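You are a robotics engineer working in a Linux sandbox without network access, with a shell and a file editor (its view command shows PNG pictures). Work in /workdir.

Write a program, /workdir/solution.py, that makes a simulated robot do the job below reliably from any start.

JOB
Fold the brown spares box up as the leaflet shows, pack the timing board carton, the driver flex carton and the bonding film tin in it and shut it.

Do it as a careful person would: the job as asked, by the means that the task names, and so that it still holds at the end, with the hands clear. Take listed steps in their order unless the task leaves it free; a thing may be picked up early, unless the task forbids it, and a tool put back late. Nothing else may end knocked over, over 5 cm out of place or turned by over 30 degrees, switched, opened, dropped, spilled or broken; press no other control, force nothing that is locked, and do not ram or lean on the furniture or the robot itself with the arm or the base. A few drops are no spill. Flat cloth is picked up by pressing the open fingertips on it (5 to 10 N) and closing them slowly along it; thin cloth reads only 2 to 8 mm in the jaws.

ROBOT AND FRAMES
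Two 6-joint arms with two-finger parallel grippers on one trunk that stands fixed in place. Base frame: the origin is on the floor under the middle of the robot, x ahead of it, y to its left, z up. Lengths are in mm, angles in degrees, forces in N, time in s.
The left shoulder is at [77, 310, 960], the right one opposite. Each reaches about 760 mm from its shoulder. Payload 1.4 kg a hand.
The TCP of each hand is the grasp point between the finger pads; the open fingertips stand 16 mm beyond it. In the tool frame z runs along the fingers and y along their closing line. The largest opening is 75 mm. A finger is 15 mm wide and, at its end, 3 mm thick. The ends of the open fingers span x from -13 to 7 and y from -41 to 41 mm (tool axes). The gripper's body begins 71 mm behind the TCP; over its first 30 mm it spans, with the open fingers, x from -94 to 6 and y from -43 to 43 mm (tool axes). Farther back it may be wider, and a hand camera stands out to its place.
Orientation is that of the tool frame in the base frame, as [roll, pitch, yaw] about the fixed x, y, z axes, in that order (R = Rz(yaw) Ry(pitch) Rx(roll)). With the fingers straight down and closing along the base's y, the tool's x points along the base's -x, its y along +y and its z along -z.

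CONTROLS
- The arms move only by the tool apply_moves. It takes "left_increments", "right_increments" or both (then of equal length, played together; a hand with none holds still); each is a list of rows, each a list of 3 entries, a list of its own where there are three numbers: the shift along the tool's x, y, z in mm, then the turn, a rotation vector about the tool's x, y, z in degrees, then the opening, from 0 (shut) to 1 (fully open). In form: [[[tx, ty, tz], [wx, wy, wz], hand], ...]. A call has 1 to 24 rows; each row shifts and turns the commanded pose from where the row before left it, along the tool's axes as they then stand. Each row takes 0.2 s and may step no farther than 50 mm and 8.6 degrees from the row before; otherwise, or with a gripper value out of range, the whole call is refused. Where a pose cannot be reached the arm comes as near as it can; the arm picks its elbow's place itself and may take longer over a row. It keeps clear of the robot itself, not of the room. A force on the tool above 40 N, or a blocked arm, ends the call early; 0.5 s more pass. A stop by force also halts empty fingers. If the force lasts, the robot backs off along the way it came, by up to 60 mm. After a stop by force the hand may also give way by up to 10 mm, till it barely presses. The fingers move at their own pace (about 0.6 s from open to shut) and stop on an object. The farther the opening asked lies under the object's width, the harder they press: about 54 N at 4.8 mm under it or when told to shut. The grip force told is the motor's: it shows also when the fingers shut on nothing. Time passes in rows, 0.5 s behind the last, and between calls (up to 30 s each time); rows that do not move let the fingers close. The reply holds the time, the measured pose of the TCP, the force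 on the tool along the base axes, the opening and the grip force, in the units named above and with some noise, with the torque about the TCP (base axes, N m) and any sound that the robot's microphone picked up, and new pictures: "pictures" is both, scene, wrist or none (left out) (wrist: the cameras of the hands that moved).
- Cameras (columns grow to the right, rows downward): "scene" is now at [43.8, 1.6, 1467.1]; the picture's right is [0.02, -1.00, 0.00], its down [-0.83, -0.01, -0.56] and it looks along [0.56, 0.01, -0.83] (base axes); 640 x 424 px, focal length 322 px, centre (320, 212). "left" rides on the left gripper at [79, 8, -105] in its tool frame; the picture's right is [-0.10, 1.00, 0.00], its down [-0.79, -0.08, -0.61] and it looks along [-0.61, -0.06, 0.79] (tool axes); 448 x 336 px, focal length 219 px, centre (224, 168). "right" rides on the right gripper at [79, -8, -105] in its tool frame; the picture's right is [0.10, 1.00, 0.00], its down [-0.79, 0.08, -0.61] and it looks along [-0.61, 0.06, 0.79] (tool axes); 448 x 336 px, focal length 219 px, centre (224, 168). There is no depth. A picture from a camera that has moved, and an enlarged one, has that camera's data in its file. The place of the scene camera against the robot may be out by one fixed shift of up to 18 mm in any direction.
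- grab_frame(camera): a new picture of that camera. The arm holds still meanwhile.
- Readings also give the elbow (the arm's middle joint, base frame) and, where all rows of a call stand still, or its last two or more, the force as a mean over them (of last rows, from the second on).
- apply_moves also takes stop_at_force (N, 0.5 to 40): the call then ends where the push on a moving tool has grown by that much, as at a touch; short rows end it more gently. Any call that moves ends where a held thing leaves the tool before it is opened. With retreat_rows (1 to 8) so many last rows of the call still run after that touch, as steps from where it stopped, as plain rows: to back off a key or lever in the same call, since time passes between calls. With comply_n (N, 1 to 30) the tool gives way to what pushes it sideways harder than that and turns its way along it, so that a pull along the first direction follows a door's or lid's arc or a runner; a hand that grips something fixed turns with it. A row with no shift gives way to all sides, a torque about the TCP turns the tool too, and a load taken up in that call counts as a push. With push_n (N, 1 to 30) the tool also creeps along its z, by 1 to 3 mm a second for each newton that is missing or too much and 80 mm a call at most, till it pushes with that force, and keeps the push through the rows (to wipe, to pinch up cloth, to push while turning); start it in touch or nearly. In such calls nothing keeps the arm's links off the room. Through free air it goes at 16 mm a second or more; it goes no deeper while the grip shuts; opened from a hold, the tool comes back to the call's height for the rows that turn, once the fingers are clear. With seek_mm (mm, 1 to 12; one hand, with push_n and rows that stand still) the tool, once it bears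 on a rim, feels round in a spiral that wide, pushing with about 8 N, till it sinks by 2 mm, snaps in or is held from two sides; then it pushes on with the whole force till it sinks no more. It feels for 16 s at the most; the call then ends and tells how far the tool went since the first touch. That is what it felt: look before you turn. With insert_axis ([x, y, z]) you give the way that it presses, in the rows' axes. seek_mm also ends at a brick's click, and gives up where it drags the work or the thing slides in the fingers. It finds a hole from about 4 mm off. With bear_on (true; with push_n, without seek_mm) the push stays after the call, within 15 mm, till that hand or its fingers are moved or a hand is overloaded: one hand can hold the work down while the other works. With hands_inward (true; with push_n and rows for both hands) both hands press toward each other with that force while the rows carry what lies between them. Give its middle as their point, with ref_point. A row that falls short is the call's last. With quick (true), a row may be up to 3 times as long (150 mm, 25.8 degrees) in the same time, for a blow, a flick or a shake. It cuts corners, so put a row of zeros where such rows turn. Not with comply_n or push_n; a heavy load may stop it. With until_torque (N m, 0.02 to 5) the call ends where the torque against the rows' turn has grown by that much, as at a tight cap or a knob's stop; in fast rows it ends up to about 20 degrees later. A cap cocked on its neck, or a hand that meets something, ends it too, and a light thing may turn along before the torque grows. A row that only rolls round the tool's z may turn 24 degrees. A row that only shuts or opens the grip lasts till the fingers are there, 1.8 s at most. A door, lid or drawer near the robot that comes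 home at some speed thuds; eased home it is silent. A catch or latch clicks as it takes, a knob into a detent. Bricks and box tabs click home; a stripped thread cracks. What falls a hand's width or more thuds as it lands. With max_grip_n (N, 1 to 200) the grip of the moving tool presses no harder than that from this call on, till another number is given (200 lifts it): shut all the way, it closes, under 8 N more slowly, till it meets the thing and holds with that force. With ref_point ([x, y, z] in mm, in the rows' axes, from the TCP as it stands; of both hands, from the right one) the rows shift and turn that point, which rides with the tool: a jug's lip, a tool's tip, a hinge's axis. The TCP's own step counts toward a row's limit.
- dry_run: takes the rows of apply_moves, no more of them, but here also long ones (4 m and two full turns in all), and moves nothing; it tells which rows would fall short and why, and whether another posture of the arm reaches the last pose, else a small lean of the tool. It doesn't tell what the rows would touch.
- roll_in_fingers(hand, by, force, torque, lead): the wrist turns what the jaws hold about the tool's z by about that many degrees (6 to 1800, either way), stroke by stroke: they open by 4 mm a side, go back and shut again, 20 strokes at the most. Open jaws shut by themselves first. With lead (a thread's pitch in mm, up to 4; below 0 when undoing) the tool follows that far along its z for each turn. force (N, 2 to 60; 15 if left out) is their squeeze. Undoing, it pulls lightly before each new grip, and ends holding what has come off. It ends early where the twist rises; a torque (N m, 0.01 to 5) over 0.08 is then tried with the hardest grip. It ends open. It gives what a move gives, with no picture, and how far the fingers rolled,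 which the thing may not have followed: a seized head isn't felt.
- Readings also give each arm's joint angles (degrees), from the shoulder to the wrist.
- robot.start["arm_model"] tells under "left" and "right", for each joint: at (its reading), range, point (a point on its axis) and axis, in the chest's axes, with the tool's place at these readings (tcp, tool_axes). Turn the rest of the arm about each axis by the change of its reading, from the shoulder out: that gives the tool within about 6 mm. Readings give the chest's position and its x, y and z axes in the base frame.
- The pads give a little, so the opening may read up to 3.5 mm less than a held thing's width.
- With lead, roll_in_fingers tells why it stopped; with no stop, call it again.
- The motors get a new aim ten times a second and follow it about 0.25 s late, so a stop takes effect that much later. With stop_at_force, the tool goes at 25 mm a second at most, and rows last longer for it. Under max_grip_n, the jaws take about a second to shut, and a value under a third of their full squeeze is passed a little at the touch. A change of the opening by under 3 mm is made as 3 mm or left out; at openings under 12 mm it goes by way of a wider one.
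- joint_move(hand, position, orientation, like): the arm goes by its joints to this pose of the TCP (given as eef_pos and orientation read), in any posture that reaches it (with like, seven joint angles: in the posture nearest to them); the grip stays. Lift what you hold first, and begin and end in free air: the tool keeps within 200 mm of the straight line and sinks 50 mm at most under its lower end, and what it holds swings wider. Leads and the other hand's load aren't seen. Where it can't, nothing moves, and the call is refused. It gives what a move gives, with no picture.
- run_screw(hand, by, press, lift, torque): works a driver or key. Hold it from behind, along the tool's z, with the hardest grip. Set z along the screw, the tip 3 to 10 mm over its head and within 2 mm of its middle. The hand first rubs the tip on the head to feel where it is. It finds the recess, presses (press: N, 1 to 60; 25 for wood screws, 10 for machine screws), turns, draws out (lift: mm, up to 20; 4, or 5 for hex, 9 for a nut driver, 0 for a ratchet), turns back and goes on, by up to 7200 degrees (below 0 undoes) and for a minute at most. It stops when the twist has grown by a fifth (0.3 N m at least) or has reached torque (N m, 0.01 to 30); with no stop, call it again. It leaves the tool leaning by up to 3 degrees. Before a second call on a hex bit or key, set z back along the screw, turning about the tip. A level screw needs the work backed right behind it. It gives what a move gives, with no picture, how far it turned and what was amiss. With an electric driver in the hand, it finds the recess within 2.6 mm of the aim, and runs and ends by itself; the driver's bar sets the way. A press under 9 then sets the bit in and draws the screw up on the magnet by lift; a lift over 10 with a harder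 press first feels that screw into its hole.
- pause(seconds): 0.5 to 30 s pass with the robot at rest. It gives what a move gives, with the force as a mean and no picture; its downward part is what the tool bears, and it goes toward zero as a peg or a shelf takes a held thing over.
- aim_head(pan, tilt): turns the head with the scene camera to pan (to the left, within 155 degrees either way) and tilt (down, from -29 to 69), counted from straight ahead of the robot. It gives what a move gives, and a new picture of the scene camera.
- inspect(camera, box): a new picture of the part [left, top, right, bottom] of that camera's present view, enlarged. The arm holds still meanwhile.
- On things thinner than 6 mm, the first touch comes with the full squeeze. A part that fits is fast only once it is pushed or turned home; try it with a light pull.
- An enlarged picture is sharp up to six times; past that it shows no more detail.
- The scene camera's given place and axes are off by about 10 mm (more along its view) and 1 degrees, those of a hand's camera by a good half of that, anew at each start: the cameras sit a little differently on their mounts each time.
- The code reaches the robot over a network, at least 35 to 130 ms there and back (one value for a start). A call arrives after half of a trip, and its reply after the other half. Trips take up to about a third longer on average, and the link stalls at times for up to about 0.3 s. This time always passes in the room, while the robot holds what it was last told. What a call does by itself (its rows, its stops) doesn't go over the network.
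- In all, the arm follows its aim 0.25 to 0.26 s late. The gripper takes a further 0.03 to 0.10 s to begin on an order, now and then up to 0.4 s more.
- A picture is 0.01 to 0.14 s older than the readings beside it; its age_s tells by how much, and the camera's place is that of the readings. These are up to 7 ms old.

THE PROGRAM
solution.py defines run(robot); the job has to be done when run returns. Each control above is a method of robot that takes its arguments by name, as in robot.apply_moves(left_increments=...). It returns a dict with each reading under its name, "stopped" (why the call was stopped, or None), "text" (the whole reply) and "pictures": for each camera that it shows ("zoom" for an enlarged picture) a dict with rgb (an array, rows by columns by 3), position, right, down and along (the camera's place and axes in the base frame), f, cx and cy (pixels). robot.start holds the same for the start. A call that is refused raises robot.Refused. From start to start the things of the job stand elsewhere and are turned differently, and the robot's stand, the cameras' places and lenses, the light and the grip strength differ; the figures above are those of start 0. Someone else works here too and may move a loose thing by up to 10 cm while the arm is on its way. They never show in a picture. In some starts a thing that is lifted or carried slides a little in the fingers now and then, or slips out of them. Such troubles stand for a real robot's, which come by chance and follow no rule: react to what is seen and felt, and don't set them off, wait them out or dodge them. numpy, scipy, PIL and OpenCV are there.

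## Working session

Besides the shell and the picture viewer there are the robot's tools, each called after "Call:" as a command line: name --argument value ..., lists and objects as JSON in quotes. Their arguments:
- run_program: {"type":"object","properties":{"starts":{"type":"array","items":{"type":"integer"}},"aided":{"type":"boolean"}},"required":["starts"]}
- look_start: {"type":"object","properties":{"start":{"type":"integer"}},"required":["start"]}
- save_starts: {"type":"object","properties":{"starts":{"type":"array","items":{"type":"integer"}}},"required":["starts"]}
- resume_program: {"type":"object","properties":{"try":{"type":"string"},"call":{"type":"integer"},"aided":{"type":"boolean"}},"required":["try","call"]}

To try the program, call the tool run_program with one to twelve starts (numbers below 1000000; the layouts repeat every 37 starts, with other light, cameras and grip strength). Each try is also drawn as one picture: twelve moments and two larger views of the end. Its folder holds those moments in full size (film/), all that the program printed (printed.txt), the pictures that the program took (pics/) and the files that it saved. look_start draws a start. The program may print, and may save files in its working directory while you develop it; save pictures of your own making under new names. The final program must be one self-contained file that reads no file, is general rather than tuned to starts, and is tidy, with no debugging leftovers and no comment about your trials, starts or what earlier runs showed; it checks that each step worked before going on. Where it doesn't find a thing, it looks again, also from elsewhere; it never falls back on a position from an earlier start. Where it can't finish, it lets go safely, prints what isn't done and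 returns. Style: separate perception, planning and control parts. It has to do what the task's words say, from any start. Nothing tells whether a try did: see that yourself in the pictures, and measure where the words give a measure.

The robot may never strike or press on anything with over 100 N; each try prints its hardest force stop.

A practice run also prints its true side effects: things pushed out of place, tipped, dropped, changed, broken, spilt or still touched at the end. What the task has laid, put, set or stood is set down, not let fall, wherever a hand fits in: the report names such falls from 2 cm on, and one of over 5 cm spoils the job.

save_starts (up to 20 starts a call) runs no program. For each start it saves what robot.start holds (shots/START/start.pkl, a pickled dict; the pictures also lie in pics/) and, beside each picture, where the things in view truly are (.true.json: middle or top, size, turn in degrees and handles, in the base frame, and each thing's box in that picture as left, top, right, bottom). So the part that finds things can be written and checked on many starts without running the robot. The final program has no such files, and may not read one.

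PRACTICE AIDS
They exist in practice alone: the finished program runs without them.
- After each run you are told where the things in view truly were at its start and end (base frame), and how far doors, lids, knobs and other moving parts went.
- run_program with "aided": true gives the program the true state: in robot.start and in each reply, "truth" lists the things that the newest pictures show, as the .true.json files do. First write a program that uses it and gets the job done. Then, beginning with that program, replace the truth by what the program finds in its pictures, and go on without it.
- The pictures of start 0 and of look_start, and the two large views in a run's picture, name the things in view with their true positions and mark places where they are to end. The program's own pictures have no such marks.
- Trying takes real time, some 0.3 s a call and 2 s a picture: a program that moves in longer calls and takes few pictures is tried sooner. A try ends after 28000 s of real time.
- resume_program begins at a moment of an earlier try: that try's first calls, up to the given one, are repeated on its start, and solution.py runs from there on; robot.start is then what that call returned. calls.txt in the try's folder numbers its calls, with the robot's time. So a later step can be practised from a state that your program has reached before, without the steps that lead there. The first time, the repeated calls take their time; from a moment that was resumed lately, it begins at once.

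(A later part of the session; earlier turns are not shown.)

Call:
run_program --starts '[7,15,2,6,8,17]' --aided true

```text
start 7: the program ran to its end; ended at 869 s after 537 calls; force stops 0; side effects: none; picture: runs/071_start7/film.png
truly, at the start (base frame, mm): brown spares box middle [457.0, 12.0, 741.0], turned 97.0 degrees; timing board carton middle [408.0, 247.0, 749.0], turned -86.0 degrees; brown spares box inside top [456.0, 12.0, 743.0], turned 97.0 degrees; driver flex carton middle [314.0, -265.0, 749.0], turned -67.0 degrees; bonding film tin middle [462.0, -260.0, 749.0], turned -99.0 degrees; brown spares box right back ear middle [353.0, 109.0, 741.0], turned to 0.0 degrees (shut 90.0, open 0.0); brown spares box right lid wing middle [265.0, 88.0, 741.0], turned to 0.0 degrees (shut 90.0, open 0.0); brown spares box back wall middle [366.0, 1.0, 741.0], turned to -0.0 degrees (shut 90.0, open 0.0); brown spares box lid middle [280.0, -10.0, 741.0], turned to 0.0 degrees (shut 90.0, open 0.0); brown spares box right side middle [444.0, 120.0, 741.0], turned to 0.0 degrees (shut 90.0, open 0.0); brown spares box left lid wing middle [290.0, -108.0, 741.0], turned to 0.0 degrees (shut 90.0, open 0.0); brown spares box lid flap middle [199.0, -20.0, 741.0], turned to 0.0 degrees (shut 90.0, open 0.0); brown spares box left back ear middle [380.0, -107.0, 741.0], turned to 0.0 degrees (shut 90.0, open 0.0); brown spares box right front ear middle [537.0, 132.0, 741.0], turned to -0.0 degrees (shut 90.0, open 0.0); brown spares box left side middle [471.0, -96.0, 741.0], turned to 0.0 degrees (shut 90.0, open 0.0); brown spares box front wall middle [548.0, 23.0, 741.0], turned to -0.0 degrees (shut 90.0, open 0.0)
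truly, at the end (base frame, mm): brown spares box middle [415.0, -23.0, 742.0], turned -43.0 degrees; timing board carton middle [402.0, 340.0, 749.0], turned -86.0 degrees; brown spares box inside top [416.0, -22.0, 743.0], turned -43.0 degrees; driver flex carton middle [308.0, -298.0, 749.0], turned -67.0 degrees; bonding film tin middle [468.0, -298.0, 749.0], turned -99.0 degrees; brown spares box left lid wing middle [464.0, 177.0, 742.0], turned to 0.3 degrees (shut 90.0, open 0.0); brown spares box wall top middle [350.0, -94.0, 781.0], turned to 46.5 degrees (shut 90.0, open 0.0); brown spares box right front ear middle [413.0, -113.0, 765.0], turned to 87.5 degrees (shut 90.0, open 0.0); brown spares box inner wall middle [365.0, -78.0, 787.0], turned to 71.8 degrees (shut 90.0, open 0.0); brown spares box front wall middle [359.0, -85.0, 760.0], turned to 52.6 degrees (shut 90.0, open 0.0); brown spares box left back ear middle [416.0, 69.0, 764.0], turned to 83.3 degrees (shut 90.0, open 0.0)
truly, parts that move: brown spares box right back ear turns from 90 (shut) to 0 (open) degrees: 0 at the start, -23.7 to 155.6 on the way, 87.5 at the end; brown spares box right lid wing turns from 90 (shut) to 0 (open) degrees: 0 at the start, 0 to 1.1 on the way, 0.9 at the end; brown spares box back wall turns from 90 (shut) to 0 (open) degrees: -0 at the start, -4.8 to 1.3 on the way, 0 at the end; brown spares box lid turns from 90 (shut) to 0 (open) degrees: 0 at the start, -0.5 to 3.7 on the way, -0 at the end; brown spares box right side turns from 90 (shut) to 0 (open) degrees: 0 at the start, 0 to 146.3 on the way, 87.6 at the end; brown spares box left lid wing turns from 90 (shut) to 0 (open) degrees: 0 at the start, 0 to 0.4 on the way, 0.3 at the end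; brown spares box lid flap turns from 90 (shut) to 0 (open) degrees: 0 at the start, 0 to 0.2 on the way, 0.2 at the end; brown spares box left back ear turns from 90 (shut) to 0 (open) degrees: 0 at the start, -52.9 to 141.2 on the way, 83.3 at the end
  !! 304 squeeze_front:366 stopped in row 3 (right hand): the held thing left the tool; the commanded pose is now the measured one
While trying to roll the front wall: the tabs have not clicked home.
  !! 391 latch_front:354 stopped in row 12 (left hand): the arm was blocked; the commanded pose is now the measured one
While trying to roll the front wall: a move was cut short (stopped in row 12 (left hand): the arm was blocked; the commanded pose is now the measured one).
While trying to roll the front wall: the tabs have not clicked home.
While trying to roll the front wall: the tabs have not clicked home.
10 roll the front wall FAILED call 536 t=864 (415,-23,-43) Rbe=88 Rs=88 Lbe=83 Rfe=89 Ls=90 front=53 top=46 inner=72 Lfe=89

start 15: the program ran to its end; ended at 1033 s after 585 calls; force stops 0; side effects: none; picture: runs/071_start15/film.png
truly, at the start (base frame, mm): brown spares box middle [364.0, 15.0, 741.0], turned -115.0 degrees; timing board carton middle [358.0, 327.0, 749.0], turned 93.0 degrees; brown spares box inside top [365.0, 15.0, 743.0], turned -115.0 degrees; driver flex carton middle [248.0, -142.0, 749.0], turned -71.0 degrees; bonding film tin middle [378.0, -175.0, 749.0], turned -90.0 degrees; brown spares box left front ear middle [324.0, 154.0, 741.0], turned to -0.0 degrees (shut 90.0, open 0.0); brown spares box left side middle [410.0, 114.0, 741.0], turned to 0.0 degrees (shut 90.0, open 0.0); brown spares box front wall middle [280.0, 54.0, 741.0], turned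 to -0.0 degrees (shut 90.0, open 0.0); brown spares box wall top middle [257.0, 65.0, 741.0], turned to -0.0 degrees (shut 90.0, open 0.0); brown spares box inner wall middle [234.0, 76.0, 741.0], turned to 0.0 degrees (shut 90.0, open 0.0); brown spares box left back ear middle [492.0, 76.0, 741.0], turned to 0.0 degrees (shut 90.0, open 0.0); brown spares box right side middle [318.0, -84.0, 741.0], turned to 0.0 degrees (shut 90.0, open 0.0); brown spares box right front ear middle [232.0, -44.0, 741.0], turned to -0.0 degrees (shut 90.0, open 0.0); brown spares box right back ear middle [400.0, -122.0, 741.0], turned to 0.0 degrees (shut 90.0, open 0.0); brown spares box back wall middle [447.0, -23.0, 741.0], turned to -0.0 degrees (shut 90.0, open 0.0); brown spares box left lid wing middle [569.0, 29.0, 741.0], turned to 0.0 degrees (shut 90.0, open 0.0)
truly, at the end (base frame, mm): brown spares box middle [414.0, -27.0, 741.0], turned 0.0 degrees; timing board carton middle [366.0, -30.0, 752.0], turned 90.0 degrees; brown spares box inside top [414.0, -25.0, 743.0], turned 0.0 degrees; driver flex carton middle [454.0, -8.0, 752.0], turned -4.0 degrees; bonding film tin middle [450.0, -56.0, 752.0], turned -36.0 degrees; brown spares box left lid wing middle [332.0, 34.0, 836.0], turned to 87.6 degrees (shut 90.0, open 0.0); brown spares box wall top middle [414.0, -93.0, 787.0], turned to 79.9 degrees (shut 90.0, open 0.0); brown spares box lid middle [415.0, 50.0, 838.0], turned to 55.0 degrees (shut 90.0, open 0.0); brown spares box front wall middle [414.0, -96.0, 764.0], turned to 89.4 degrees (shut 90.0, open 0.0); brown spares box lid flap middle [415.0, 23.0, 916.0], turned to 9.2 degrees (shut 90.0, open 0.0); brown spares box inner wall middle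 [414.0, -89.0, 766.0], turned to 99.0 degrees (shut 90.0, open 0.0); brown spares box left back ear middle [353.0, 41.0, 764.0], turned to 86.2 degrees (shut 90.0, open 0.0)
truly, parts that move: brown spares box left front ear turns from 90 (shut) to 0 (open) degrees: -0 at the start, -34.4 to 160.7 on the way, 89.6 at the end; brown spares box left side turns from 90 (shut) to 0 (open) degrees: 0 at the start, 0 to 149.8 on the way, 88.9 at the end; brown spares box front wall turns from 90 (shut) to 0 (open) degrees: -0 at the start, -0 to 90.6 on the way, 89.4 at the end; brown spares box wall top turns from 90 (shut) to 0 (open) degrees: -0 at the start, -0 to 89.3 on the way, 79.9 at the end; brown spares box inner wall turns from 90 (shut) to 0 (open) degrees: 0 at the start, 0 to 110.7 on the way, 99 at the end; brown spares box left back ear turns from 90 (shut) to 0 (open) degrees: 0 at the start, -35 to 140.1 on the way, 86.2 at the end; brown spares box right side turns from 90 (shut) to 0 (open) degrees: 0 at the start, 0 to 146.5 on the way, 88.9 at the end; brown spares box right front ear turns from 90 (shut) to 0 (open) degrees: -0 at the start, -24.1 to 160.4 on the way, 89.6 at the end
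While trying to shut the box: the lid is not down.
While trying to shut the box: the lid is not down.
While trying to shut the box: the flap does not go in.
While trying to shut the box: the flap does not go in.
15 shut the box FAILED call 584 t=1028 (414,-27,0) Lfe=90 Ls=89 front=89 top=80 inner=99 Lbe=88 Rs=89 Rfe=90 Rbe=90 back=73 Lw=88 Rw=87 lid=59 flap=9

start 2: the program ran to its end; ended at 727 s after 422 calls; force stops 0; side effects: none; picture: runs/071_start2/film.png
truly, at the start (base frame, mm): brown spares box middle [317.0, 114.0, 741.0], turned -81.0 degrees; timing board carton middle [360.0, 317.0, 749.0], turned -86.0 degrees; brown spares box inside top [319.0, 115.0, 743.0], turned -81.0 degrees; driver flex carton middle [253.0, -154.0, 749.0], turned -65.0 degrees; bonding film tin middle [406.0, -155.0, 749.0], turned -72.0 degrees; brown spares box left side middle [299.0, 222.0, 741.0], turned to 0.0 degrees (shut 90.0, open 0.0); brown spares box left back ear middle [389.0, 237.0, 741.0], turned to 0.0 degrees (shut 90.0, open 0.0); brown spares box left front ear middle [206.0, 206.0, 741.0], turned to -0.0 degrees (shut 90.0, open 0.0); brown spares box right front ear middle [242.0, -9.0, 741.0], turned to -0.0 degrees (shut 90.0, open 0.0); brown spares box back wall middle [407.0, 129.0, 741.0], turned to -0.0 degrees (shut 90.0, open 0.0); brown spares box right side middle [335.0, 7.0, 741.0], turned to 0.0 degrees (shut 90.0, open 0.0); brown spares box left lid wing middle [479.0, 242.0, 741.0], turned to 0.0 degrees (shut 90.0, open 0.0); brown spares box front wall middle [226.0, 99.0, 741.0], turned to -0.0 degrees (shut 90.0, open 0.0); brown spares box wall top middle [201.0, 95.0, 741.0], turned to -0.0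 degrees (shut 90.0, open 0.0); brown spares box lid middle [493.0, 144.0, 741.0], turned to 0.0 degrees (shut 90.0, open 0.0); brown spares box inner wall middle [176.0, 91.0, 741.0], turned to 0.0 degrees (shut 90.0, open 0.0)
truly, at the end (base frame, mm): brown spares box middle [417.0, -48.0, 741.0], turned -31.0 degrees; timing board carton middle [359.0, 358.0, 749.0], turned -86.0 degrees; brown spares box inside top [418.0, -46.0, 743.0], turned -31.0 degrees; driver flex carton middle [299.0, -322.0, 749.0], turned -65.0 degrees; bonding film tin middle [396.0, -300.0, 749.0], turned -72.0 degrees; brown spares box wall top middle [367.0, -129.0, 781.0], turned to 56.0 degrees (shut 90.0, open 0.0); brown spares box inner wall middle [377.0, -113.0, 797.0], turned to 33.3 degrees (shut 90.0, open 0.0); brown spares box left lid wing middle [427.0, 158.0, 742.0], turned to 1.1 degrees (shut 90.0, open 0.0); brown spares box front wall middle [374.0, -118.0, 760.0], turned to 52.5 degrees (shut 90.0, open 0.0); brown spares box right front ear middle [432.0, -135.0, 765.0], turned to 87.8 degrees (shut 90.0, open 0.0); brown spares box left front ear middle [333.0, -73.0, 765.0], turned to 90.3 degrees (shut 90.0, open 0.0); brown spares box lid flap middle [553.0, 174.0, 742.0], turned to 0.1 degrees (shut 90.0, open 0.0)
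truly, parts that move: brown spares box left side turns from 90 (shut) to 0 (open) degrees: 0 at the start, 0 to 146.7 on the way, 88 at the end; brown spares box left back ear turns from 90 (shut) to 0 (open) degrees: 0 at the start, -24.9 to 146.7 on the way, 87.1 at the end; brown spares box left front ear turns from 90 (shut) to 0 (open) degrees: -0 at the start, -24.4 to 155.4 on the way, 90.3 at the end; brown spares box right front ear turns from 90 (shut) to 0 (open) degrees: -0 at the start, -23.2 to 157.3 on the way, 87.8 at the end; brown spares box back wall turns from 90 (shut) to 0 (open) degrees: -0 at the start, -1.2 to 1.2 on the way, 0 at the end; brown spares box right side turns from 90 (shut) to 0 (open) degrees: 0 at the start, -0.1 to 146.4 on the way, 87.5 at the end; brown spares box left lid wing turns from 90 (shut) to 0 (open) degrees: 0 at the start, 0 to 1.5 on the way, 1.1 at the end; brown spares box front wall turns from 90 (shut) to 0 (open) degrees: -0 at the start, -0 to 90.9 on the way, 52.5 at the end
While trying to roll the front wall: a move was cut short (out of reach).
  !! 344 squeeze_front:369 stopped in row 2 (right hand): the held thing left the tool; the commanded pose is now the measured one
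While trying to roll the front wall: a move was cut short (stopped in row 2 (right hand): the held thing left the tool; the commanded pose is now the measured one).
  !! 380 squeeze_front:368 stopped in row 1 (right hand): the held thing left the tool; the commanded pose is now the measured one
While trying to roll the front wall: the right hand does not hold the rolled wall.
  !! 413 squeeze_front:368 stopped in row 1 (right hand): the held thing left the tool; the commanded pose is now the measured one
While trying to roll the front wall: the right hand does not hold the rolled wall.
10 roll the front wall FAILED call 421 t=721 (417,-48,-31) Ls=88 Lbe=87 Lfe=90 Rfe=88 Rs=88 front=53 top=56 inner=33 Rbe=87

start 6: the program ran to its end; ended at 695 s after 400 calls; force stops 3, the hardest at 40 N; side effects: none; picture: runs/071_start6/film.png
truly, at the start (base frame, mm): brown spares box middle [489.0, 118.0, 741.0], turned -54.0 degrees; timing board carton middle [504.0, 372.0, 749.0], turned -84.0 degrees; brown spares box inside top [490.0, 119.0, 743.0], turned -54.0 degrees; driver flex carton middle [429.0, -100.0, 749.0], turned -99.0 degrees; bonding film tin middle [548.0, -117.0, 749.0], turned -87.0 degrees; brown spares box left front ear middle [349.0, 151.0, 741.0], turned to -0.0 degrees (shut 90.0, open 0.0); brown spares box left side middle [425.0, 207.0, 741.0], turned to 0.0 degrees (shut 90.0, open 0.0); brown spares box front wall middle [415.0, 64.0, 741.0], turned to -0.0 degrees (shut 90.0, open 0.0); brown spares box left back ear middle [499.0, 260.0, 741.0], turned to 0.0 degrees (shut 90.0, open 0.0); brown spares box wall top middle [394.0, 49.0, 741.0], turned to -0.0 degrees (shut 90.0, open 0.0); brown spares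 box inner wall middle [373.0, 34.0, 741.0], turned to 0.0 degrees (shut 90.0, open 0.0); brown spares box back wall middle [563.0, 172.0, 741.0], turned to -0.0 degrees (shut 90.0, open 0.0); brown spares box left lid wing middle [578.0, 304.0, 741.0], turned to 0.0 degrees (shut 90.0, open 0.0); brown spares box right front ear middle [476.0, -25.0, 741.0], turned to -0.0 degrees (shut 90.0, open 0.0); brown spares box right side middle [553.0, 30.0, 741.0], turned to 0.0 degrees (shut 90.0, open 0.0); brown spares box lid middle [633.0, 223.0, 741.0], turned to 0.0 degrees (shut 90.0, open 0.0)
truly, at the end (base frame, mm): brown spares box middle [473.0, 17.0, 742.0], turned -50.0 degrees; timing board carton middle [504.0, 372.0, 749.0], turned -84.0 degrees; brown spares box inside top [474.0, 18.0, 743.0], turned -50.0 degrees; driver flex carton middle [354.0, -266.0, 749.0], turned -99.0 degrees; bonding film tin middle [530.0, -246.0, 749.0], turned -87.0 degrees; brown spares box left lid wing middle [547.0, 210.0, 742.0], turned to 0.7 degrees (shut 90.0, open 0.0); brown spares box left side middle [417.0, 83.0, 764.0], turned to 89.7 degrees (shut 90.0, open 0.0); brown spares box left back ear middle [485.0, 108.0, 764.0], turned to 83.6 degrees (shut 90.0, open 0.0); brown spares box inner wall middle [391.0, -52.0, 804.0], turned to 1.5 degrees (shut 90.0, open 0.0)
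truly, parts that move: brown spares box left front ear turns from 90 (shut) to 0 (open) degrees: -0 at the start, -33.4 to 158.9 on the way, 89 at the end; brown spares box left side turns from 90 (shut) to 0 (open) degrees: 0 at the start, 0 to 149.5 on the way, 89.7 at the end; brown spares box front wall turns from 90 (shut) to 0 (open) degrees: -0 at the start, -0 to 90.6 on the way, 51.3 at the end; brown spares box left back ear turns from 90 (shut) to 0 (open) degrees: 0 at the start, -34 to 141.2 on the way, 83.6 at the end; brown spares box wall top turns from 90 (shut) to 0 (open) degrees: -0 at the start, -0 to 29.4 on the way, 17.1 at the end; brown spares box inner wall turns from 90 (shut) to 0 (open) degrees: 0 at the start, -5.3 to 12.5 on the way, 1.5 at the end; brown spares box back wall turns from 90 (shut) to 0 (open) degrees: -0 at the start, -3 to 1.7 on the way, -0 at the end; brown spares box left lid wing turns from 90 (shut) to 0 (open) degrees: 0 at the start, 0 to 0.8 on the way, 0.7 at the end
  !! 264 raise_front:307 stopped in row 5 (right hand): the force on the tool passed its limit at 40 N (the readings are from after the stop); the commanded pose is now the measured one
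While trying to roll the front wall: a move was cut short (stopped in row 5 (right hand): the force on the tool passed its limit at 40 N (the readings are from after the stop); the commanded pose is now the measured one).
  !! 287 raise_front:305 stopped in row 4 (right hand): the force on the tool passed its limit at 40 N (the readings are from after the stop); the commanded pose is now the measured one
While trying to roll the front wall: a move was cut short (stopped in row 4 (right hand): the force on the tool passed its limit at 40 N (the readings are from after the stop); the commanded pose is now the measured one).
  !! 308 raise_front:305 stopped in row 4 (right hand): the force on the tool passed its limit at 40 N (the readings are from after the stop); the commanded pose is now the measured one
While trying to roll the front wall: a move was cut short (stopped in row 4 (right hand): the force on the tool passed its limit at 40 N (the readings are from after the stop); the commanded pose is now the measured one).
  !! 362 squeeze_front:367 stopped in row 2 (right hand): the held thing left the tool; the commanded pose is now the measured one
  !! 379 squeeze_front:367 stopped in row 1 (right hand): the held thing left the tool; the commanded pose is now the measured one
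While trying to roll the front wall: the tabs have not clicked home.
10 roll the front wall FAILED call 399 t=691 (473,17,-50) Lfe=89 Ls=90 front=51 Lbe=84 top=17 Rfe=81 Rs=78 Rbe=87

start 8: the program ran to its end; ended at 53 s after 40 calls; force stops 0; side effects: none; picture: runs/071_start8/film.png
truly, at the start (base frame, mm): brown spares box middle [494.0, 120.0, 741.0], turned 98.0 degrees; timing board carton middle [452.0, 377.0, 749.0], turned -88.0 degrees; brown spares box inside top [493.0, 120.0, 743.0], turned 98.0 degrees; driver flex carton middle [379.0, -96.0, 749.0], turned -82.0 degrees; bonding film tin middle [482.0, -89.0, 749.0], turned -82.0 degrees; brown spares box right lid wing middle [302.0, 193.0, 741.0], turned to 0.0 degrees (shut 90.0, open 0.0); brown spares box right back ear middle [389.0, 215.0, 741.0], turned to 0.0 degrees (shut 90.0, open 0.0); brown spares box lid middle [318.0, 95.0, 741.0], turned to -0.0 degrees (shut 90.0, open 0.0); brown spares box back wall middle [404.0, 107.0, 741.0], turned to -0.0 degrees (shut 90.0, open 0.0); brown spares box right side middle [479.0, 228.0, 741.0], turned to 0.0 degrees (shut 90.0, open 0.0); brown spares box lid flap middle [237.0, 84.0, 741.0], turned to -0.0 degrees (shut 90.0, open 0.0); brown spares box left lid wing middle [329.0, -3.0, 741.0], turned to 0.0 degrees (shut 90.0, open 0.0); brown spares box left back ear middle [419.0, 0.0, 741.0], turned to 0.0 degrees (shut 90.0, open 0.0); brown spares box right front ear middle [573.0, 241.0, 741.0], turned to -0.0 degrees (shut 90.0, open 0.0); brown spares box front wall middle [585.0, 133.0, 741.0], turned to -0.0 degrees (shut 90.0, open 0.0); brown spares box left side middle [509.0, 12.0, 741.0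], turned to 0.0 degrees (shut 90.0, open 0.0)
truly, at the end (base frame, mm): brown spares box middle [494.0, 120.0, 741.0], turned 98.0 degrees; timing board carton middle [452.0, 377.0, 749.0], turned -88.0 degrees; brown spares box inside top [493.0, 120.0, 743.0], turned 98.0 degrees; driver flex carton middle [379.0, -96.0, 749.0], turned -82.0 degrees; bonding film tin middle [482.0, -89.0, 749.0], turned -82.0 degrees; brown spares box right lid wing middle [302.0, 193.0, 741.0], turned to 0.0 degrees (shut 90.0, open 0.0); brown spares box right back ear middle [389.0, 215.0, 741.0], turned to 0.0 degrees (shut 90.0, open 0.0); brown spares box right side middle [479.0, 228.0, 741.0], turned to 0.0 degrees (shut 90.0, open 0.0); brown spares box lid middle [318.0, 95.0, 741.0], turned to -0.0 degrees (shut 90.0, open 0.0); brown spares box lid flap middle [237.0, 84.0, 741.0], turned to -0.0 degrees (shut 90.0, open 0.0); brown spares box back wall middle [404.0, 107.0, 741.0], turned to -0.0 degrees (shut 90.0, open 0.0); brown spares box right front ear middle [573.0, 241.0, 741.0], turned to -0.0 degrees (shut 90.0, open 0.0)
truly, parts that move: brown spares box right lid wing turns from 90 (shut) to 0 (open) degrees: 0 at the start, 0 to 0 on the way, 0 at the end; brown spares box right back ear turns from 90 (shut) to 0 (open) degrees: 0 at the start, 0 to 0 on the way, 0 at the end; brown spares box lid turns from 90 (shut) to 0 (open) degrees: -0 at the start, -0 to -0 on the way, -0 at the end; brown spares box back wall turns from 90 (shut) to 0 (open) degrees: -0 at the start, -0 to -0 on the way, -0 at the end; brown spares box right side turns from 90 (shut) to 0 (open) degrees: 0 at the start, 0 to 0 on the way, 0 at the end; brown spares box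 lid flap turns from 90 (shut) to 0 (open) degrees: -0 at the start, -0 to -0 on the way, -0 at the end; brown spares box left lid wing turns from 90 (shut) to 0 (open) degrees: 0 at the start, 0 to 0 on the way, 0 at the end; brown spares box left back ear turns from 90 (shut) to 0 (open) degrees: 0 at the start, 0 to 0 on the way, 0 at the end
While trying to calibrate the right arm: the blank lies out of reach of the right hand.
While trying to calibrate the right arm: the blank lies out of reach of the right hand.
While trying to calibrate the right arm: the blank lies out of reach of the right hand.
While trying to calibrate the right arm: the blank lies out of reach of the right hand.
2 calibrate the right  FAILED call 40 t=47 (494,120,98)

start 17: the program ran to its end; ended at 1001 s after 608 calls; force stops 0; side effects: none; picture: runs/071_start17/film.png
truly, at the start (base frame, mm): brown spares box middle [458.0, 55.0, 741.0], turned 93.0 degrees; timing board carton middle [395.0, 266.0, 749.0], turned -86.0 degrees; brown spares box inside top [456.0, 55.0, 743.0], turned 93.0 degrees; driver flex carton middle [290.0, -258.0, 749.0], turned -98.0 degrees; bonding film tin middle [463.0, -266.0, 749.0], turned -96.0 degrees; brown spares box left lid wing middle [282.0, -53.0, 741.0], turned to 0.0 degrees (shut 90.0, open 0.0); brown spares box left back ear middle [373.0, -58.0, 741.0], turned to 0.0 degrees (shut 90.0, open 0.0); brown spares box lid middle [280.0, 46.0, 741.0], turned to 0.0 degrees (shut 90.0, open 0.0); brown spares box lid flap middle [198.0, 41.0, 741.0], turned to 0.0 degrees (shut 90.0, open 0.0); brown spares box right lid wing middle [271.0, 144.0, 741.0], turned to 0.0 degrees (shut 90.0, open 0.0);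 brown spares box left side middle [464.0, -54.0, 741.0], turned to 0.0 degrees (shut 90.0, open 0.0); brown spares box back wall middle [366.0, 50.0, 741.0], turned to -0.0 degrees (shut 90.0, open 0.0); brown spares box right back ear middle [361.0, 159.0, 741.0], turned to 0.0 degrees (shut 90.0, open 0.0); brown spares box right side middle [452.0, 164.0, 741.0], turned to 0.0 degrees (shut 90.0, open 0.0); brown spares box left front ear middle [558.0, -48.0, 741.0], turned to -0.0 degrees (shut 90.0, open 0.0); brown spares box front wall middle [549.0, 60.0, 741.0], turned to -0.0 degrees (shut 90.0, open 0.0)
truly, at the end (base frame, mm): brown spares box middle [449.0, 6.0, 741.0], turned -49.0 degrees; timing board carton middle [340.0, 320.0, 749.0], turned -85.0 degrees; brown spares box inside top [450.0, 7.0, 743.0], turned -49.0 degrees; driver flex carton middle [290.0, -258.0, 749.0], turned -98.0 degrees; bonding film tin middle [460.0, -302.0, 749.0], turned -96.0 degrees; brown spares box left lid wing middle [520.0, 199.0, 742.0], turned to 0.4 degrees (shut 90.0, open 0.0); brown spares box inner wall middle [368.0, -65.0, 804.0], turned to 1.3 degrees (shut 90.0, open 0.0); brown spares box left side middle [392.0, 71.0, 764.0], turned to 87.8 degrees (shut 90.0, open 0.0); brown spares box left back ear middle [459.0, 97.0, 765.0], turned to 86.3 degrees (shut 90.0, open 0.0); brown spares box wall top middle [375.0, -59.0, 780.0], turned to 16.1 degrees (shut 90.0, open 0.0); brown spares box right front ear middle [440.0, -81.0, 765.0], turned to 94.1 degrees (shut 90.0, open 0.0)
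truly, parts that move: brown spares box left lid wing turns from 90 (shut) to 0 (open) degrees: 0 at the start, 0 to 0.7 on the way, 0.4 at the end; brown spares box left back ear turns from 90 (shut) to 0 (open) degrees: 0 at the start, -25.7 to 146.4 on the way, 86.3 at the end; brown spares box lid turns from 90 (shut) to 0 (open) degrees: 0 at the start, -3.4 to 2.4 on the way, -0.1 at the end; brown spares box lid flap turns from 90 (shut) to 0 (open) degrees: 0 at the start, -0.1 to 0.2 on the way, 0.2 at the end; brown spares box right lid wing turns from 90 (shut) to 0 (open) degrees: 0 at the start, 0 to 0.5 on the way, 0.4 at the end; brown spares box left side turns from 90 (shut) to 0 (open) degrees: 0 at the start, -0.1 to 147 on the way, 87.8 at the end; brown spares box back wall turns from 90 (shut) to 0 (open) degrees: -0 at the start, -4.6 to 2.6 on the way, 0.1 at the end; brown spares box right back ear turns from 90 (shut) to 0 (open) degrees: 0 at the start, -26 to 146.7 on the way, 86.5 at the end
  !! 74 set_down:561 stopped in row 1 (left hand): the held thing left the tool; the commanded pose is now the measured one
While setting the timing board carton aside: a move was cut short (stopped in row 1 (left hand): the held thing left the tool; the commanded pose is now the measured one).
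While trying to set the sides upright: the sides do not stand upright.
While trying to set the sides upright: the sides do not stand upright.
  !! 349 squeeze_front:366 stopped in row 3 (right hand): the held thing left the tool; the commanded pose is now the measured one
  !! 381 squeeze_front:366 stopped in row 2 (right hand): the held thing left the tool; the commanded pose is now the measured one
While trying to roll the front wall: the tabs have not clicked home.
  !! 440 squeeze_front:366 stopped in row 2 (right hand): the held thing left the tool; the commanded pose is now the measured one
While trying to roll the front wall: the tabs have not clicked home.
  !! 511 squeeze_front:367 stopped in row 2 (right hand): the held thing left the tool; the commanded pose is now the measured one
While trying to roll the front wall: the tabs have not clicked home.
While trying to roll the front wall: the tabs have not clicked home.
10 roll the front wall FAILED call 607 t=996 (449,6,-49) Lbe=86 Ls=88 Rbe=86 Rs=88 Lfe=96 front=52 Rfe=94 top=16
```

```bash
cd /workdir; cat > lg.sh <<'E'
#!/bin/bash
# lg.sh run first last
awk -v a=$2 -v b=$3 '{n=($1+0>0)?$1+0:($1=="STEP"?last:$2+0); if($1+0>0)last=$1+0; if(n>=a&&n<=b)print}' runs/$1/log.txt | cut -c1-${4:-190} | sed 's/ t=[0-9]*//; s/  */ /g'
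E
chmod +x lg.sh; grep "STEP 9" runs/071*/log.txt | cut -c1-170; ./lg.sh 071_start7 281 326
```

```text
runs/071_start15/log.txt:STEP 9 fold the left ears i call 225 t=423 (370,-16,-95) Lfe=87 Ls=90 Lbe=83 Rs=88 Rfe=87 Rbe=87
runs/071_start17/log.txt:STEP 9 fold the left ears i call 316 t=588 (394,6,-92) Lbe=87 Ls=88 Rbe=87 Rs=88 Lfe=86 Rfe=86
runs/071_start2/log.txt:STEP 9 fold the left ears i call 266 t=491 (355,4,-89) Ls=88 Lbe=87 Lfe=86 Rfe=86 Rs=87 Rbe=87
runs/071_start6/log.txt:STEP 9 fold the left ears i call 243 t=470 (404,22,-91) Lfe=87 Ls=90 Lbe=84 Rfe=87 Rs=87 Rbe=87
runs/071_start7/log.txt:STEP 9 fold the left ears i call 273 t=501 (368,25,-95) Rbe=88 Rs=87 Lbe=84 Rfe=86 Ls=92 Lfe=87
281 take_wall:59 (368,26,-95) |l [-87 8 6] miss[-1 -2 -4] F[1 -1 -1] w2.3
282 carry:78 (408,-27,-44,tilt 1) |l [-9 -17 10] miss[-1 -2 -3] F[1 1 0] w2.3
283 carry:79 Ls=89 (411,-30,-44,tilt 2) |l [-7 -14 13] miss[1 1 1] F[-0 -1 1] w2.3
284 carry:79 (411,-30,-44,tilt 2) |l [-7 -13 12] miss[1 2 -0] F[-2 -1 0] w2.3
285 carry:79 (410,-29,-44,tilt 2) |l [-8 -15 12] miss[0 0 -1] F[0 -1 2] w2.3
 LOOK 287 carry:81 share 0.94 [12.7 -4.7] -0.3
288 raise_front:302 (410,-29,-44,tilt 2) |r [19 -185 38] miss[-1 -1 -2] F[-0 1 -1] w0.0
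289 raise_front:305 Ls=82 (410,-28,-44,tilt 4) |l [-87 8 25] miss[0 0 1] F[0 1 0] w2.3 |r [18 -183 1] miss[-2 -3 -1] F[-4 3 -4] w0.0
290 raise_front:306 (410,-28,-44,tilt 4) |r [19 -178 2] miss[-1 2 0] F[-1 -1 1] w0.0
291 raise_front:306 (410,-28,-44,tilt 4) |r [18 -180 2] miss[-2 -0 -0] F[1 -0 -0] w0.0
292 raise_front:307 back=1 Ls=84 (410,-19,-40,tilt 4) |l [-95 9 23] miss[-7 1 -1] F[0 -6 1] w2.7 |r [25 -154 1] miss[5 1 -1] F[-0 8 -1] w0.0
293 raise_front:309 Ls=92 front=15 top=13 inner=11 (412,-15,-38) |l [-95 11 9] miss[-7 4 6] F[3 -6 -27] w3.0 |r [28 -135 23] miss[8 19 13] F[-2 5 -0] w0.0
294 raise_front:311 front=35 top=10 inner=9 (412,-15,-38) |r [27 -118 48] miss[7 22 12] F[0 4 1] w0.0
295 raise_front:312 front=73 top=8 inner=7 Lfe=89 (411,-15,-38) |r [22 -74 77] miss[2 8 -1] F[1 4 0] w0.0
296 roll_front:319 Rfe=90 front=90 top=11 (411,-15,-38) |r [23 -59 79] miss[3 9 6] F[-1 2 -1] w53.6
297 roll_front:320 top=26 inner=12 (411,-15,-38) |r [21 -47 77] miss[1 14 2] F[1 5 -0] w53.6
298 roll_front:322 Rfe=92 top=55 inner=10 (411,-15,-38) |r [24 -27 66] miss[4 22 -3] F[1 3 -2] w53.6
299 roll_front:322 top=67 inner=26 (411,-15,-38) |r [26 -21 46] miss[6 17 -9] F[1 2 -5] w53.6
300 roll_front:322 inner=33 (411,-15,-38) |r [26 -21 42] miss[6 15 -7] F[-0 -0 -4] w53.6
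301 latch_front:341 top=72 inner=35 (411,-16,-39) |r [26 -29 38] miss[6 7 -11] F[-1 1 -5] w44.5
302 latch_front:342 inner=61 (411,-17,-39) |r [25 -35 25] miss[5 2 -19] F[-1 -0 -4] w34.6
303 latch_front:343 inner=80 (411,-17,-39) |r [25 -45 20] miss[5 0 -12] F[-0 3 -3] w23.9
304 squeeze_front:366 Rfe=90 top=73 inner=98 (411,-17,-39) |r [24 -66 16] miss[4 -3 -4] F[-0 1 0] w13.7
305 squeeze_front:366 (411,-17,-39) 
306 squeeze_front:366 (411,-17,-39) 
307 squeeze_front:366 (411,-17,-39) |l [-89 6 8] miss[-8 4 5] F[-0 -7 -27] w2.7 |r [24 -65 17] miss[4 -2 -3] F[0 5 3] w13.7
308 squeeze_front:367 (411,-17,-39) |r [24 -64 16] miss[4 -0 1] F[-2 0 -2] w13.7
309 squeeze_front:368 top=70 inner=110 (411,-17,-39) |r [24 -66 16] miss[4 -2 1] F[-1 2 -5] w8.7
310 squeeze_front:369 (411,-17,-39) |r [23 -66 16] miss[4 -2 1] F[-0 2 -4] w8.7
311 squeeze_front:373 (411,-17,-39) |r [25 -66 17] miss[5 -2 2] F[0 1 -8] w8.7
312 leave_wall:65 (411,-17,-39) |l [-87 6 69] miss[1 -1 -0] F[-0 0 0] w20.5
313 latch_front:351 (411,-17,-39) |l [-70 -65 73] miss[1 0 1] F[-3 0 1] w0.0
314 latch_front:352 (411,-17,-39) |l [-67 -65 53] miss[-2 1 -3] F[1 0 -0] w0.0
315 latch_front:353 (411,-17,-39) |l [-65 -67 55] miss[-0 -1 -1] F[2 0 1] w0.0
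316 latch_front:353 (411,-17,-39) |l [-64 -66 57] miss[1 -1 1] F[-1 0 1] w0.0
317 latch_front:353 (411,-17,-39) |l [-64 -66 57] miss[1 0 1] F[-0 0 1] w0.0
318 latch_front:353 (411,-17,-39) |l [-66 -65 55] miss[-1 1 -1] F[-1 -0 1] w0.0
319 latch_front:354 (411,-17,-39) |l [-63 -62 48] miss[-1 4 1] F[6 1 -29] w0.0
320 latch_front:355 top=73 inner=88 (411,-17,-39) |r [22 -65 15] miss[2 1 -0] F[-1 -1 -0] w29.6
321 latch_front:356 front=87 top=63 (408,-23,-40) |l [-65 -65 62] miss[1 0 2] F[-2 -1 1] w0.0
322 squeeze_front:366 inner=101 (416,-10,-40,tilt 1) |r [20 -53 21] miss[0 10 1] F[-0 2 2] w19.4
323 squeeze_front:367 front=89 inner=107 (412,-10,-41) |r [18 -59 15] miss[-2 5 -0] F[2 1 -2] w14.1
324 squeeze_front:368 back=-1 top=66 inner=113 (412,-9,-40) |r [18 -60 15] miss[-2 4 -0] F[-0 1 -2] w8.4
325 squeeze_front:369 (412,-9,-40) |r [18 -60 15] miss[-2 4 -0] F[1 -1 -2] w8.4
326 squeeze_front:373 (412,-9,-40) |r [19 -59 15] miss[-1 5 -0] F[1 -2 -8] w8.4
```

```bash
cd /workdir; ./lg.sh 071_start17 326 372; echo; ./lg.sh 071_start6 252 266;  echo; ./lg.sh 071_start2 274 296
```

```text
326 carry:78 (419,-20,-56) |l [-50 -14 12] miss[-2 -1 -1] F[0 0 0] w2.4
327 carry:79 (422,-24,-56) |l [-47 -11 13] miss[1 1 1] F[1 0 1] w2.4
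328 carry:79 (422,-24,-55) |l [-46 -12 12] miss[2 1 -1] F[1 2 -1] w2.4
329 carry:79 (420,-23,-55) |l [-48 -12 13] miss[0 1 0] F[-2 -3 -1] w2.4
 LOOK 331 carry:81 share 0.98 [-3.7 2. ] 0.2
332 raise_front:302 (420,-23,-55) |r [17 -187 38] miss[-3 -3 -2] F[-0 0 -1] w0.0
333 raise_front:305 Ls=84 back=2 (420,-22,-55,tilt 5) |l [-88 14 23] miss[-2 -0 -1] F[-4 -2 1] w2.4 |r [16 -184 -1] miss[-4 -4 -3] F[-1 -0 0] w0.0
334 raise_front:306 (419,-22,-55,tilt 5) |r [18 -183 1] miss[-2 -3 -1] F[-0 -0 3] w0.0
335 raise_front:306 (419,-22,-55,tilt 5) |r [20 -177 3] miss[0 3 1] F[-0 0 -1] w0.0
336 raise_front:306 (419,-22,-55,tilt 5) |r [20 -179 2] miss[0 1 0] F[-0 -0 1] w0.0
337 raise_front:307 Ls=86 (422,-12,-52,tilt 5) |l [-96 16 22] miss[-10 2 -2] F[0 -7 2] w2.6 |r [27 -154 0] miss[7 1 -2] F[-2 7 -0] w0.0
338 raise_front:309 Ls=92 back=0 front=15 top=15 inner=13 (424,-9,-50) |l [-94 17 13] miss[-8 4 10] F[3 -5 -28] w2.6 |r [30 -133 21] miss[10 21 11] F[-2 6 0] w0.0
339 raise_front:311 Lfe=88 front=41 top=10 inner=9 (424,-9,-50) |r [27 -111 51] miss[7 29 15] F[0 1 4] w0.0
340 raise_front:312 front=73 Rfe=88 top=8 (424,-9,-51) |r [23 -74 77] miss[3 8 -1] F[0 3 -0] w0.0
341 roll_front:319 Lfe=90 front=91 Rfe=91 (424,-9,-51) |r [24 -59 77] miss[4 9 4] F[-0 1 -1] w53.8
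342 roll_front:320 top=26 inner=12 (424,-9,-51) |r [24 -43 79] miss[4 18 4] F[0 5 -1] w53.8
343 roll_front:322 front=76 top=30 inner=1 (424,-9,-51) |r [27 -17 69] miss[7 32 -0] F[0 2 -2] w54.1
344 roll_front:322 front=61 top=22 (424,-9,-51) |r [28 -33 34] miss[8 5 -21] F[-0 1 -1] w54.1
345 roll_front:322 front=48 (424,-9,-51) |r [31 -40 26] miss[11 -4 -23] F[-1 -1 1] w54.0
346 latch_front:341 front=53 (423,-10,-51) |r [29 -49 21] miss[9 -13 -28] F[-2 3 -4] w41.2
347 latch_front:342 Rfe=85 top=25 (423,-10,-51) |r [29 -55 19] miss[9 -18 -25] F[-1 2 -12] w31.3
348 latch_front:343 Rs=85 front=68 top=17 inner=-1 (423,-10,-51) |r [28 -56 22] miss[8 -11 -10] F[-0 4 -9] w20.8
349 squeeze_front:366 front=75 Rfe=87 (423,-10,-51) |r [26 -73 24] miss[6 -10 4] F[1 0 -0] w15.4
350 squeeze_front:366 front=78 (423,-11,-52) 
351 squeeze_front:366 front=80 top=13 (422,-11,-52) 
352 squeeze_front:366 front=83 top=11 (423,-11,-52) |l [-86 11 12] miss[-8 2 9] F[2 -6 -28] w2.5 |r [25 -66 24] miss[5 -3 4] F[-2 6 -4] w14.8
353 squeeze_front:367 front=80 top=15 (423,-11,-52) |r [25 -68 24] miss[5 -4 9] F[-2 3 -7] w14.8
354 squeeze_front:368 Rs=83 front=90 Rfe=90 top=5 inner=-3 (422,-11,-52) |r [25 -65 25] miss[5 -1 10] F[-2 1 -9] w4.9
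355 squeeze_front:369 (422,-11,-52) |r [25 -65 25] miss[5 -1 10] F[-1 2 -8] w4.9
356 squeeze_front:373 (422,-11,-52) |r [25 -65 25] miss[5 -1 10] F[-2 2 -13] w5.5
357 leave_wall:65 Ls=88 (423,-11,-52) |l [-83 12 67] miss[2 -1 -2] F[0 -0 0] w20.4
358 latch_front:351 (422,-11,-52) |l [-70 -60 72] miss[1 5 0] F[0 -3 0] w0.0
359 latch_front:352 (422,-11,-51) |l [-65 -60 54] miss[0 4 -2] F[2 -0 -0] w0.0
360 latch_front:353 (422,-11,-51) |l [-64 -60 54] miss[1 5 -2] F[-1 -1 1] w0.0
361 latch_front:353 (421,-11,-51) |l [-64 -60 55] miss[1 4 -2] F[-1 -3 1] w0.0
362 latch_front:353 (421,-11,-51) |l [-64 -61 55] miss[1 4 -2] F[-1 -3 2] w0.0
363 latch_front:353 (420,-11,-50) |l [-64 -64 56] miss[1 1 -1] F[-2 -2 2] w0.0
364 latch_front:354 Ls=92 (419,-11,-50) |l [-60 -64 42] miss[2 0 -5] F[3 -1 -20] w0.0
365 latch_front:355 front=68 Rfe=91 top=19 inner=-0 (419,-11,-50) |r [24 -72 22] miss[4 -7 7] F[-2 2 -6] w29.9
366 latch_front:356 Ls=88 front=61 Rfe=85 (431,-1,-49) |l [-67 -72 65] miss[-1 -8 5] F[0 -1 1] w0.0
367 squeeze_front:366 back=-2 Rs=80 front=76 Rfe=86 top=12 (423,5,-46,tilt 3) |r [20 -59 25] miss[0 4 5] F[-1 1 -1] w17.0
368 squeeze_front:367 lid=-2 front=80 (422,4,-46,tilt 5) |r [20 -59 24] miss[-0 5 9] F[0 2 -5] w14.6
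369 squeeze_front:368 front=90 Rfe=90 top=2 inner=-2 (423,4,-46,tilt 5) |r [19 -55 26] miss[-1 9 11] F[-1 1 -11] w6.2
370 squeeze_front:369 (423,4,-47,tilt 5) |r [19 -55 26] miss[-1 9 11] F[-1 0 -9] w6.0
371 squeeze_front:373 (423,4,-47,tilt 5) |r [17 -54 26] miss[-3 10 11] F[-1 1 -12] w6.4
372 latch_front:351 (423,4,-47,tilt 5) |l [-73 -63 75] miss[-1 -8 3] F[1 -1 0] w0.0

252 carry:79 (435,-24,-56,tilt 1) |l [-29 -13 12] miss[-0 -2 -1] F[-1 -1 1] w2.5
253 carry:79 (436,-24,-56,tilt 1) |l [-29 -12 13] miss[-1 -1 1] F[0 -0 1] w2.5
254 carry:79 (438,-24,-56,tilt 1) |l [-30 -10 13] miss[-1 0 -0] F[-1 0 0] w2.5
255 carry:79 (439,-24,-56,tilt 1) |l [-29 -9 12] miss[-0 2 -0] F[1 -1 -0] w2.5
 LOOK 257 carry:81 share 0.99 [-15.6 5.7] 0.8
258 raise_front:302 (439,-24,-55,tilt 1) |r [20 -184 40] miss[-0 -0 -0] F[-0 0 -1] w0.0
259 raise_front:305 Ls=83 (440,-21,-56,tilt 3) |l [-89 11 22] miss[-1 4 -2] F[-1 -0 1] w2.5 |r [20 -184 2] miss[-0 -4 -0] F[-4 5 -9] w0.0
260 raise_front:306 (440,-21,-56,tilt 3) |r [20 -184 2] miss[-0 -4 -0] F[-2 5 -8] w0.0
261 raise_front:306 (440,-21,-56,tilt 3) |r [20 -184 2] miss[-0 -4 -0] F[-3 8 -10] w0.0
262 raise_front:306 (440,-21,-56,tilt 4) |r [20 -184 2] miss[-0 -4 -0] F[-5 8 -12] w0.0
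263 raise_front:306 (440,-21,-56,tilt 4) |r [20 -184 1] miss[-0 -4 -1] F[-5 6 -11] w0.0
264 raise_front:307 (436,-21,-56,tilt 4) |l [-90 10 22] miss[-3 3 -2] F[0 0 -0] w2.5 |r [18 -184 1] miss[-2 -29 -1] F[0 -0 -0] w0.0
265 raise_front:307 (436,-21,-56,tilt 4) 
266 raise_front:307 (436,-21,-56,tilt 4) 

274 carry:78 (415,-50,-34,tilt 1) |l [1 -9 12] miss[1 -4 -1] F[1 2 -0] w2.4
275 carry:79 (416,-50,-34,tilt 1) |l [0 -7 12] miss[0 -2 -1] F[2 2 -0] w2.4
276 carry:79 (417,-50,-34,tilt 1) |l [1 -5 13] miss[1 -0 1] F[-2 -1 2] w2.4
 LOOK 278 carry:81 share 0.91 [-5.4 1.5] 0.3
279 raise_front:302 (418,-50,-33,tilt 1) |r [16 -186 39] miss[-4 -2 -1] F[0 0 -1] w0.0
280 raise_front:305 Ls=82 (417,-46,-33,tilt 4) |l [-90 10 24] miss[-3 1 -0] F[-1 2 1] w2.4 |r [15 -182 0] miss[-5 -2 -2] F[-1 -0 -1] w0.0
281 raise_front:306 (417,-46,-33,tilt 4) |r [15 -182 1] miss[-5 -2 -1] F[1 1 0] w0.0
282 raise_front:306 (417,-46,-33,tilt 4) |r [19 -179 1] miss[-1 1 -1] F[1 2 -0] w0.0
283 raise_front:307 Ls=85 (420,-39,-30,tilt 4) |l [-92 12 23] miss[-4 2 -0] F[1 -5 1] w2.7 |r [31 -148 4] miss[11 7 2] F[-1 6 -1] w0.0
284 raise_front:309 Ls=92 front=17 top=12 inner=10 (418,-36,-29) |l [-93 11 10] miss[-6 3 7] F[3 -6 -28] w2.7 |r [28 -132 26] miss[8 22 16] F[0 4 1] w0.0
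285 raise_front:311 Lfe=88 front=35 top=10 (418,-36,-29) |r [26 -117 48] miss[6 23 12] F[-0 2 2] w0.0
286 raise_front:312 front=71 inner=8 (418,-36,-29) |r [20 -74 80] miss[0 8 2] F[1 4 -1] w0.0
287 roll_front:319 Lfe=90 Rfe=90 front=90 top=7 inner=6 (418,-36,-29) |r [20 -58 79] miss[-0 10 6] F[-1 1 0] w54.3
288 roll_front:320 top=18 inner=12 (418,-36,-29) |r [19 -50 76] miss[-1 11 1] F[2 7 0] w54.0
289 roll_front:322 top=49 (418,-36,-29) |r [19 -36 64] miss[-1 13 -5] F[2 7 -2] w54.0
290 roll_front:322 Rfe=93 top=68 inner=26 (418,-36,-29) |r [19 -30 48] miss[-1 8 -7] F[0 4 -6] w54.3
291 roll_front:322 top=70 inner=29 (418,-36,-29) |r [20 -31 46] miss[-0 5 -3] F[-0 0 -6] w54.3
292 latch_front:341 top=74 inner=33 (418,-37,-29) |r [20 -31 43] miss[-0 5 -6] F[-2 0 -6] w36.6
293 latch_front:342 Rfe=90 Rs=90 front=88 top=97 inner=52 (417,-38,-30) |r [19 -35 28] miss[-1 2 -16] F[1 1 -8] w21.9
294 latch_front:343 (417,-38,-30) |r [20 -40 25] miss[0 5 -7] F[2 2 -3] w21.6
295 squeeze_front:366 inner=60 (417,-38,-30) |r [19 -56 23] miss[-1 7 3] F[1 3 -2] w17.7
296 squeeze_front:367 (417,-38,-30) |r [21 -56 23] miss[1 8 8] F[-2 -2 -5] w17.7
```

```bash
cd /workdir; ./lg.sh 070_start18 277 305
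```

```text
 LOOK 277 carry:87 share 0.97 [-8.6 -6.6] -0.5
278 raise_front:305 (434,-14,-54,tilt 1) |r [18 -185 39] miss[-2 -1 -1] F[-0 1 -2] w0.0
279 raise_front:308 Ls=82 (435,-13,-55,tilt 4) |l [-87 14 24] miss[0 3 1] F[-1 -1 1] w2.5 |r [19 -182 -0] miss[-1 -2 -2] F[0 -0 -1] w0.0
280 raise_front:309 (435,-13,-55,tilt 4) |r [19 -182 -0] miss[-1 -2 -2] F[1 0 1] w0.0
281 raise_front:309 (435,-13,-55,tilt 4) |r [20 -180 1] miss[0 -0 -1] F[-0 -0 2] w0.0
282 raise_front:310 Ls=85 (437,-4,-51,tilt 5) |l [-93 16 25] miss[-5 4 1] F[-1 -7 2] w2.5 |r [27 -152 1] miss[7 3 -1] F[-2 7 -1] w0.0
283 raise_front:312 inner=12 top=14 front=16 Ls=92 (439,0,-49) |l [-93 15 10] miss[-6 4 7] F[2 -5 -25] w2.5 |r [29 -132 24] miss[9 22 14] F[-2 7 -0] w0.0
284 raise_front:314 inner=9 top=10 front=39 (439,0,-49) |r [27 -112 51] miss[7 28 15] F[1 2 2] w0.0
285 raise_front:315 Lfe=89 inner=7 top=8 front=73 (438,0,-49) |r [21 -72 80] miss[1 10 2] F[-1 3 0] w0.0
286 roll_front:322 inner=9 Rfe=90 top=11 front=91 (438,0,-49) |r [22 -57 81] miss[2 12 8] F[-0 0 -2] w53.6
287 roll_front:323 inner=12 top=26 (438,0,-49) |r [21 -43 80] miss[1 18 5] F[-0 6 -0] w53.3
288 roll_front:325 top=50 (438,0,-49) |r [21 -29 66] miss[1 20 -3] F[1 6 -2] w53.6
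289 roll_front:325 inner=21 top=68 (438,0,-49) |r [23 -20 49] miss[3 18 -6] F[1 -1 -5] w53.6
290 roll_front:325 inner=23 top=69 (438,0,-49) |r [23 -20 47] miss[3 16 -2] F[1 -3 -3] w53.9
291 latch_front:344 top=80 front=87 (438,-1,-49) |r [23 -27 40] miss[3 9 -9] F[0 0 -4] w44.6
292 latch_front:345 inner=55 (438,-1,-50) |r [24 -33 26] miss[4 4 -18] F[2 -2 -2] w32.9
293 latch_front:346 inner=68 (438,-2,-50) |r [23 -41 21] miss[3 4 -11] F[-0 1 -3] w25.7
294 squeeze_front:369 inner=86 front=89 (437,-2,-50) |r [22 -61 19] miss[2 2 -1] F[0 4 -1] w15.8
295 squeeze_front:370 (437,-2,-50) |r [22 -61 18] miss[2 3 3] F[-1 2 -5] w15.5
296 squeeze_front:371 inner=111 top=69 front=90 (437,-2,-50) |r [22 -63 19] miss[2 1 4] F[-2 0 -8] w9.0
297 squeeze_front:372 (437,-2,-50) |r [22 -63 19] miss[2 1 4] F[-1 0 -4] w8.7
298 squeeze_front:376 (437,-2,-50) |r [22 -63 19] miss[2 1 3] F[-2 -1 -10] w8.7
299 leave_wall:68 (437,-2,-50) |l [-87 14 68] miss[-0 3 -0] F[0 -0 1] w20.5
300 latch_front:354 (437,-2,-50) |l [-69 -63 72] miss[2 0 1] F[-2 -0 0] w0.0
301 latch_front:355 (437,-2,-50) |l [-63 -64 55] miss[2 -1 -1] F[2 1 -1] w0.0
302 latch_front:356 (437,-2,-50) |l [-63 -63 56] miss[2 0 -0] F[-0 -0 1] w0.0
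303 latch_front:356 (437,-2,-50) |l [-66 -63 55] miss[-1 0 -1] F[-1 -0 0] w0.0
304 latch_front:357 top=70 (437,-2,-50,tilt 1) |l [-64 -66 48] miss[-2 -3 1] F[6 1 -27] w0.0
305 latch_front:358 inner=91 top=88 (438,-2,-50) click, click |r [20 -63 18] miss[0 -0 3] F[1 2 -0] w29.4
```

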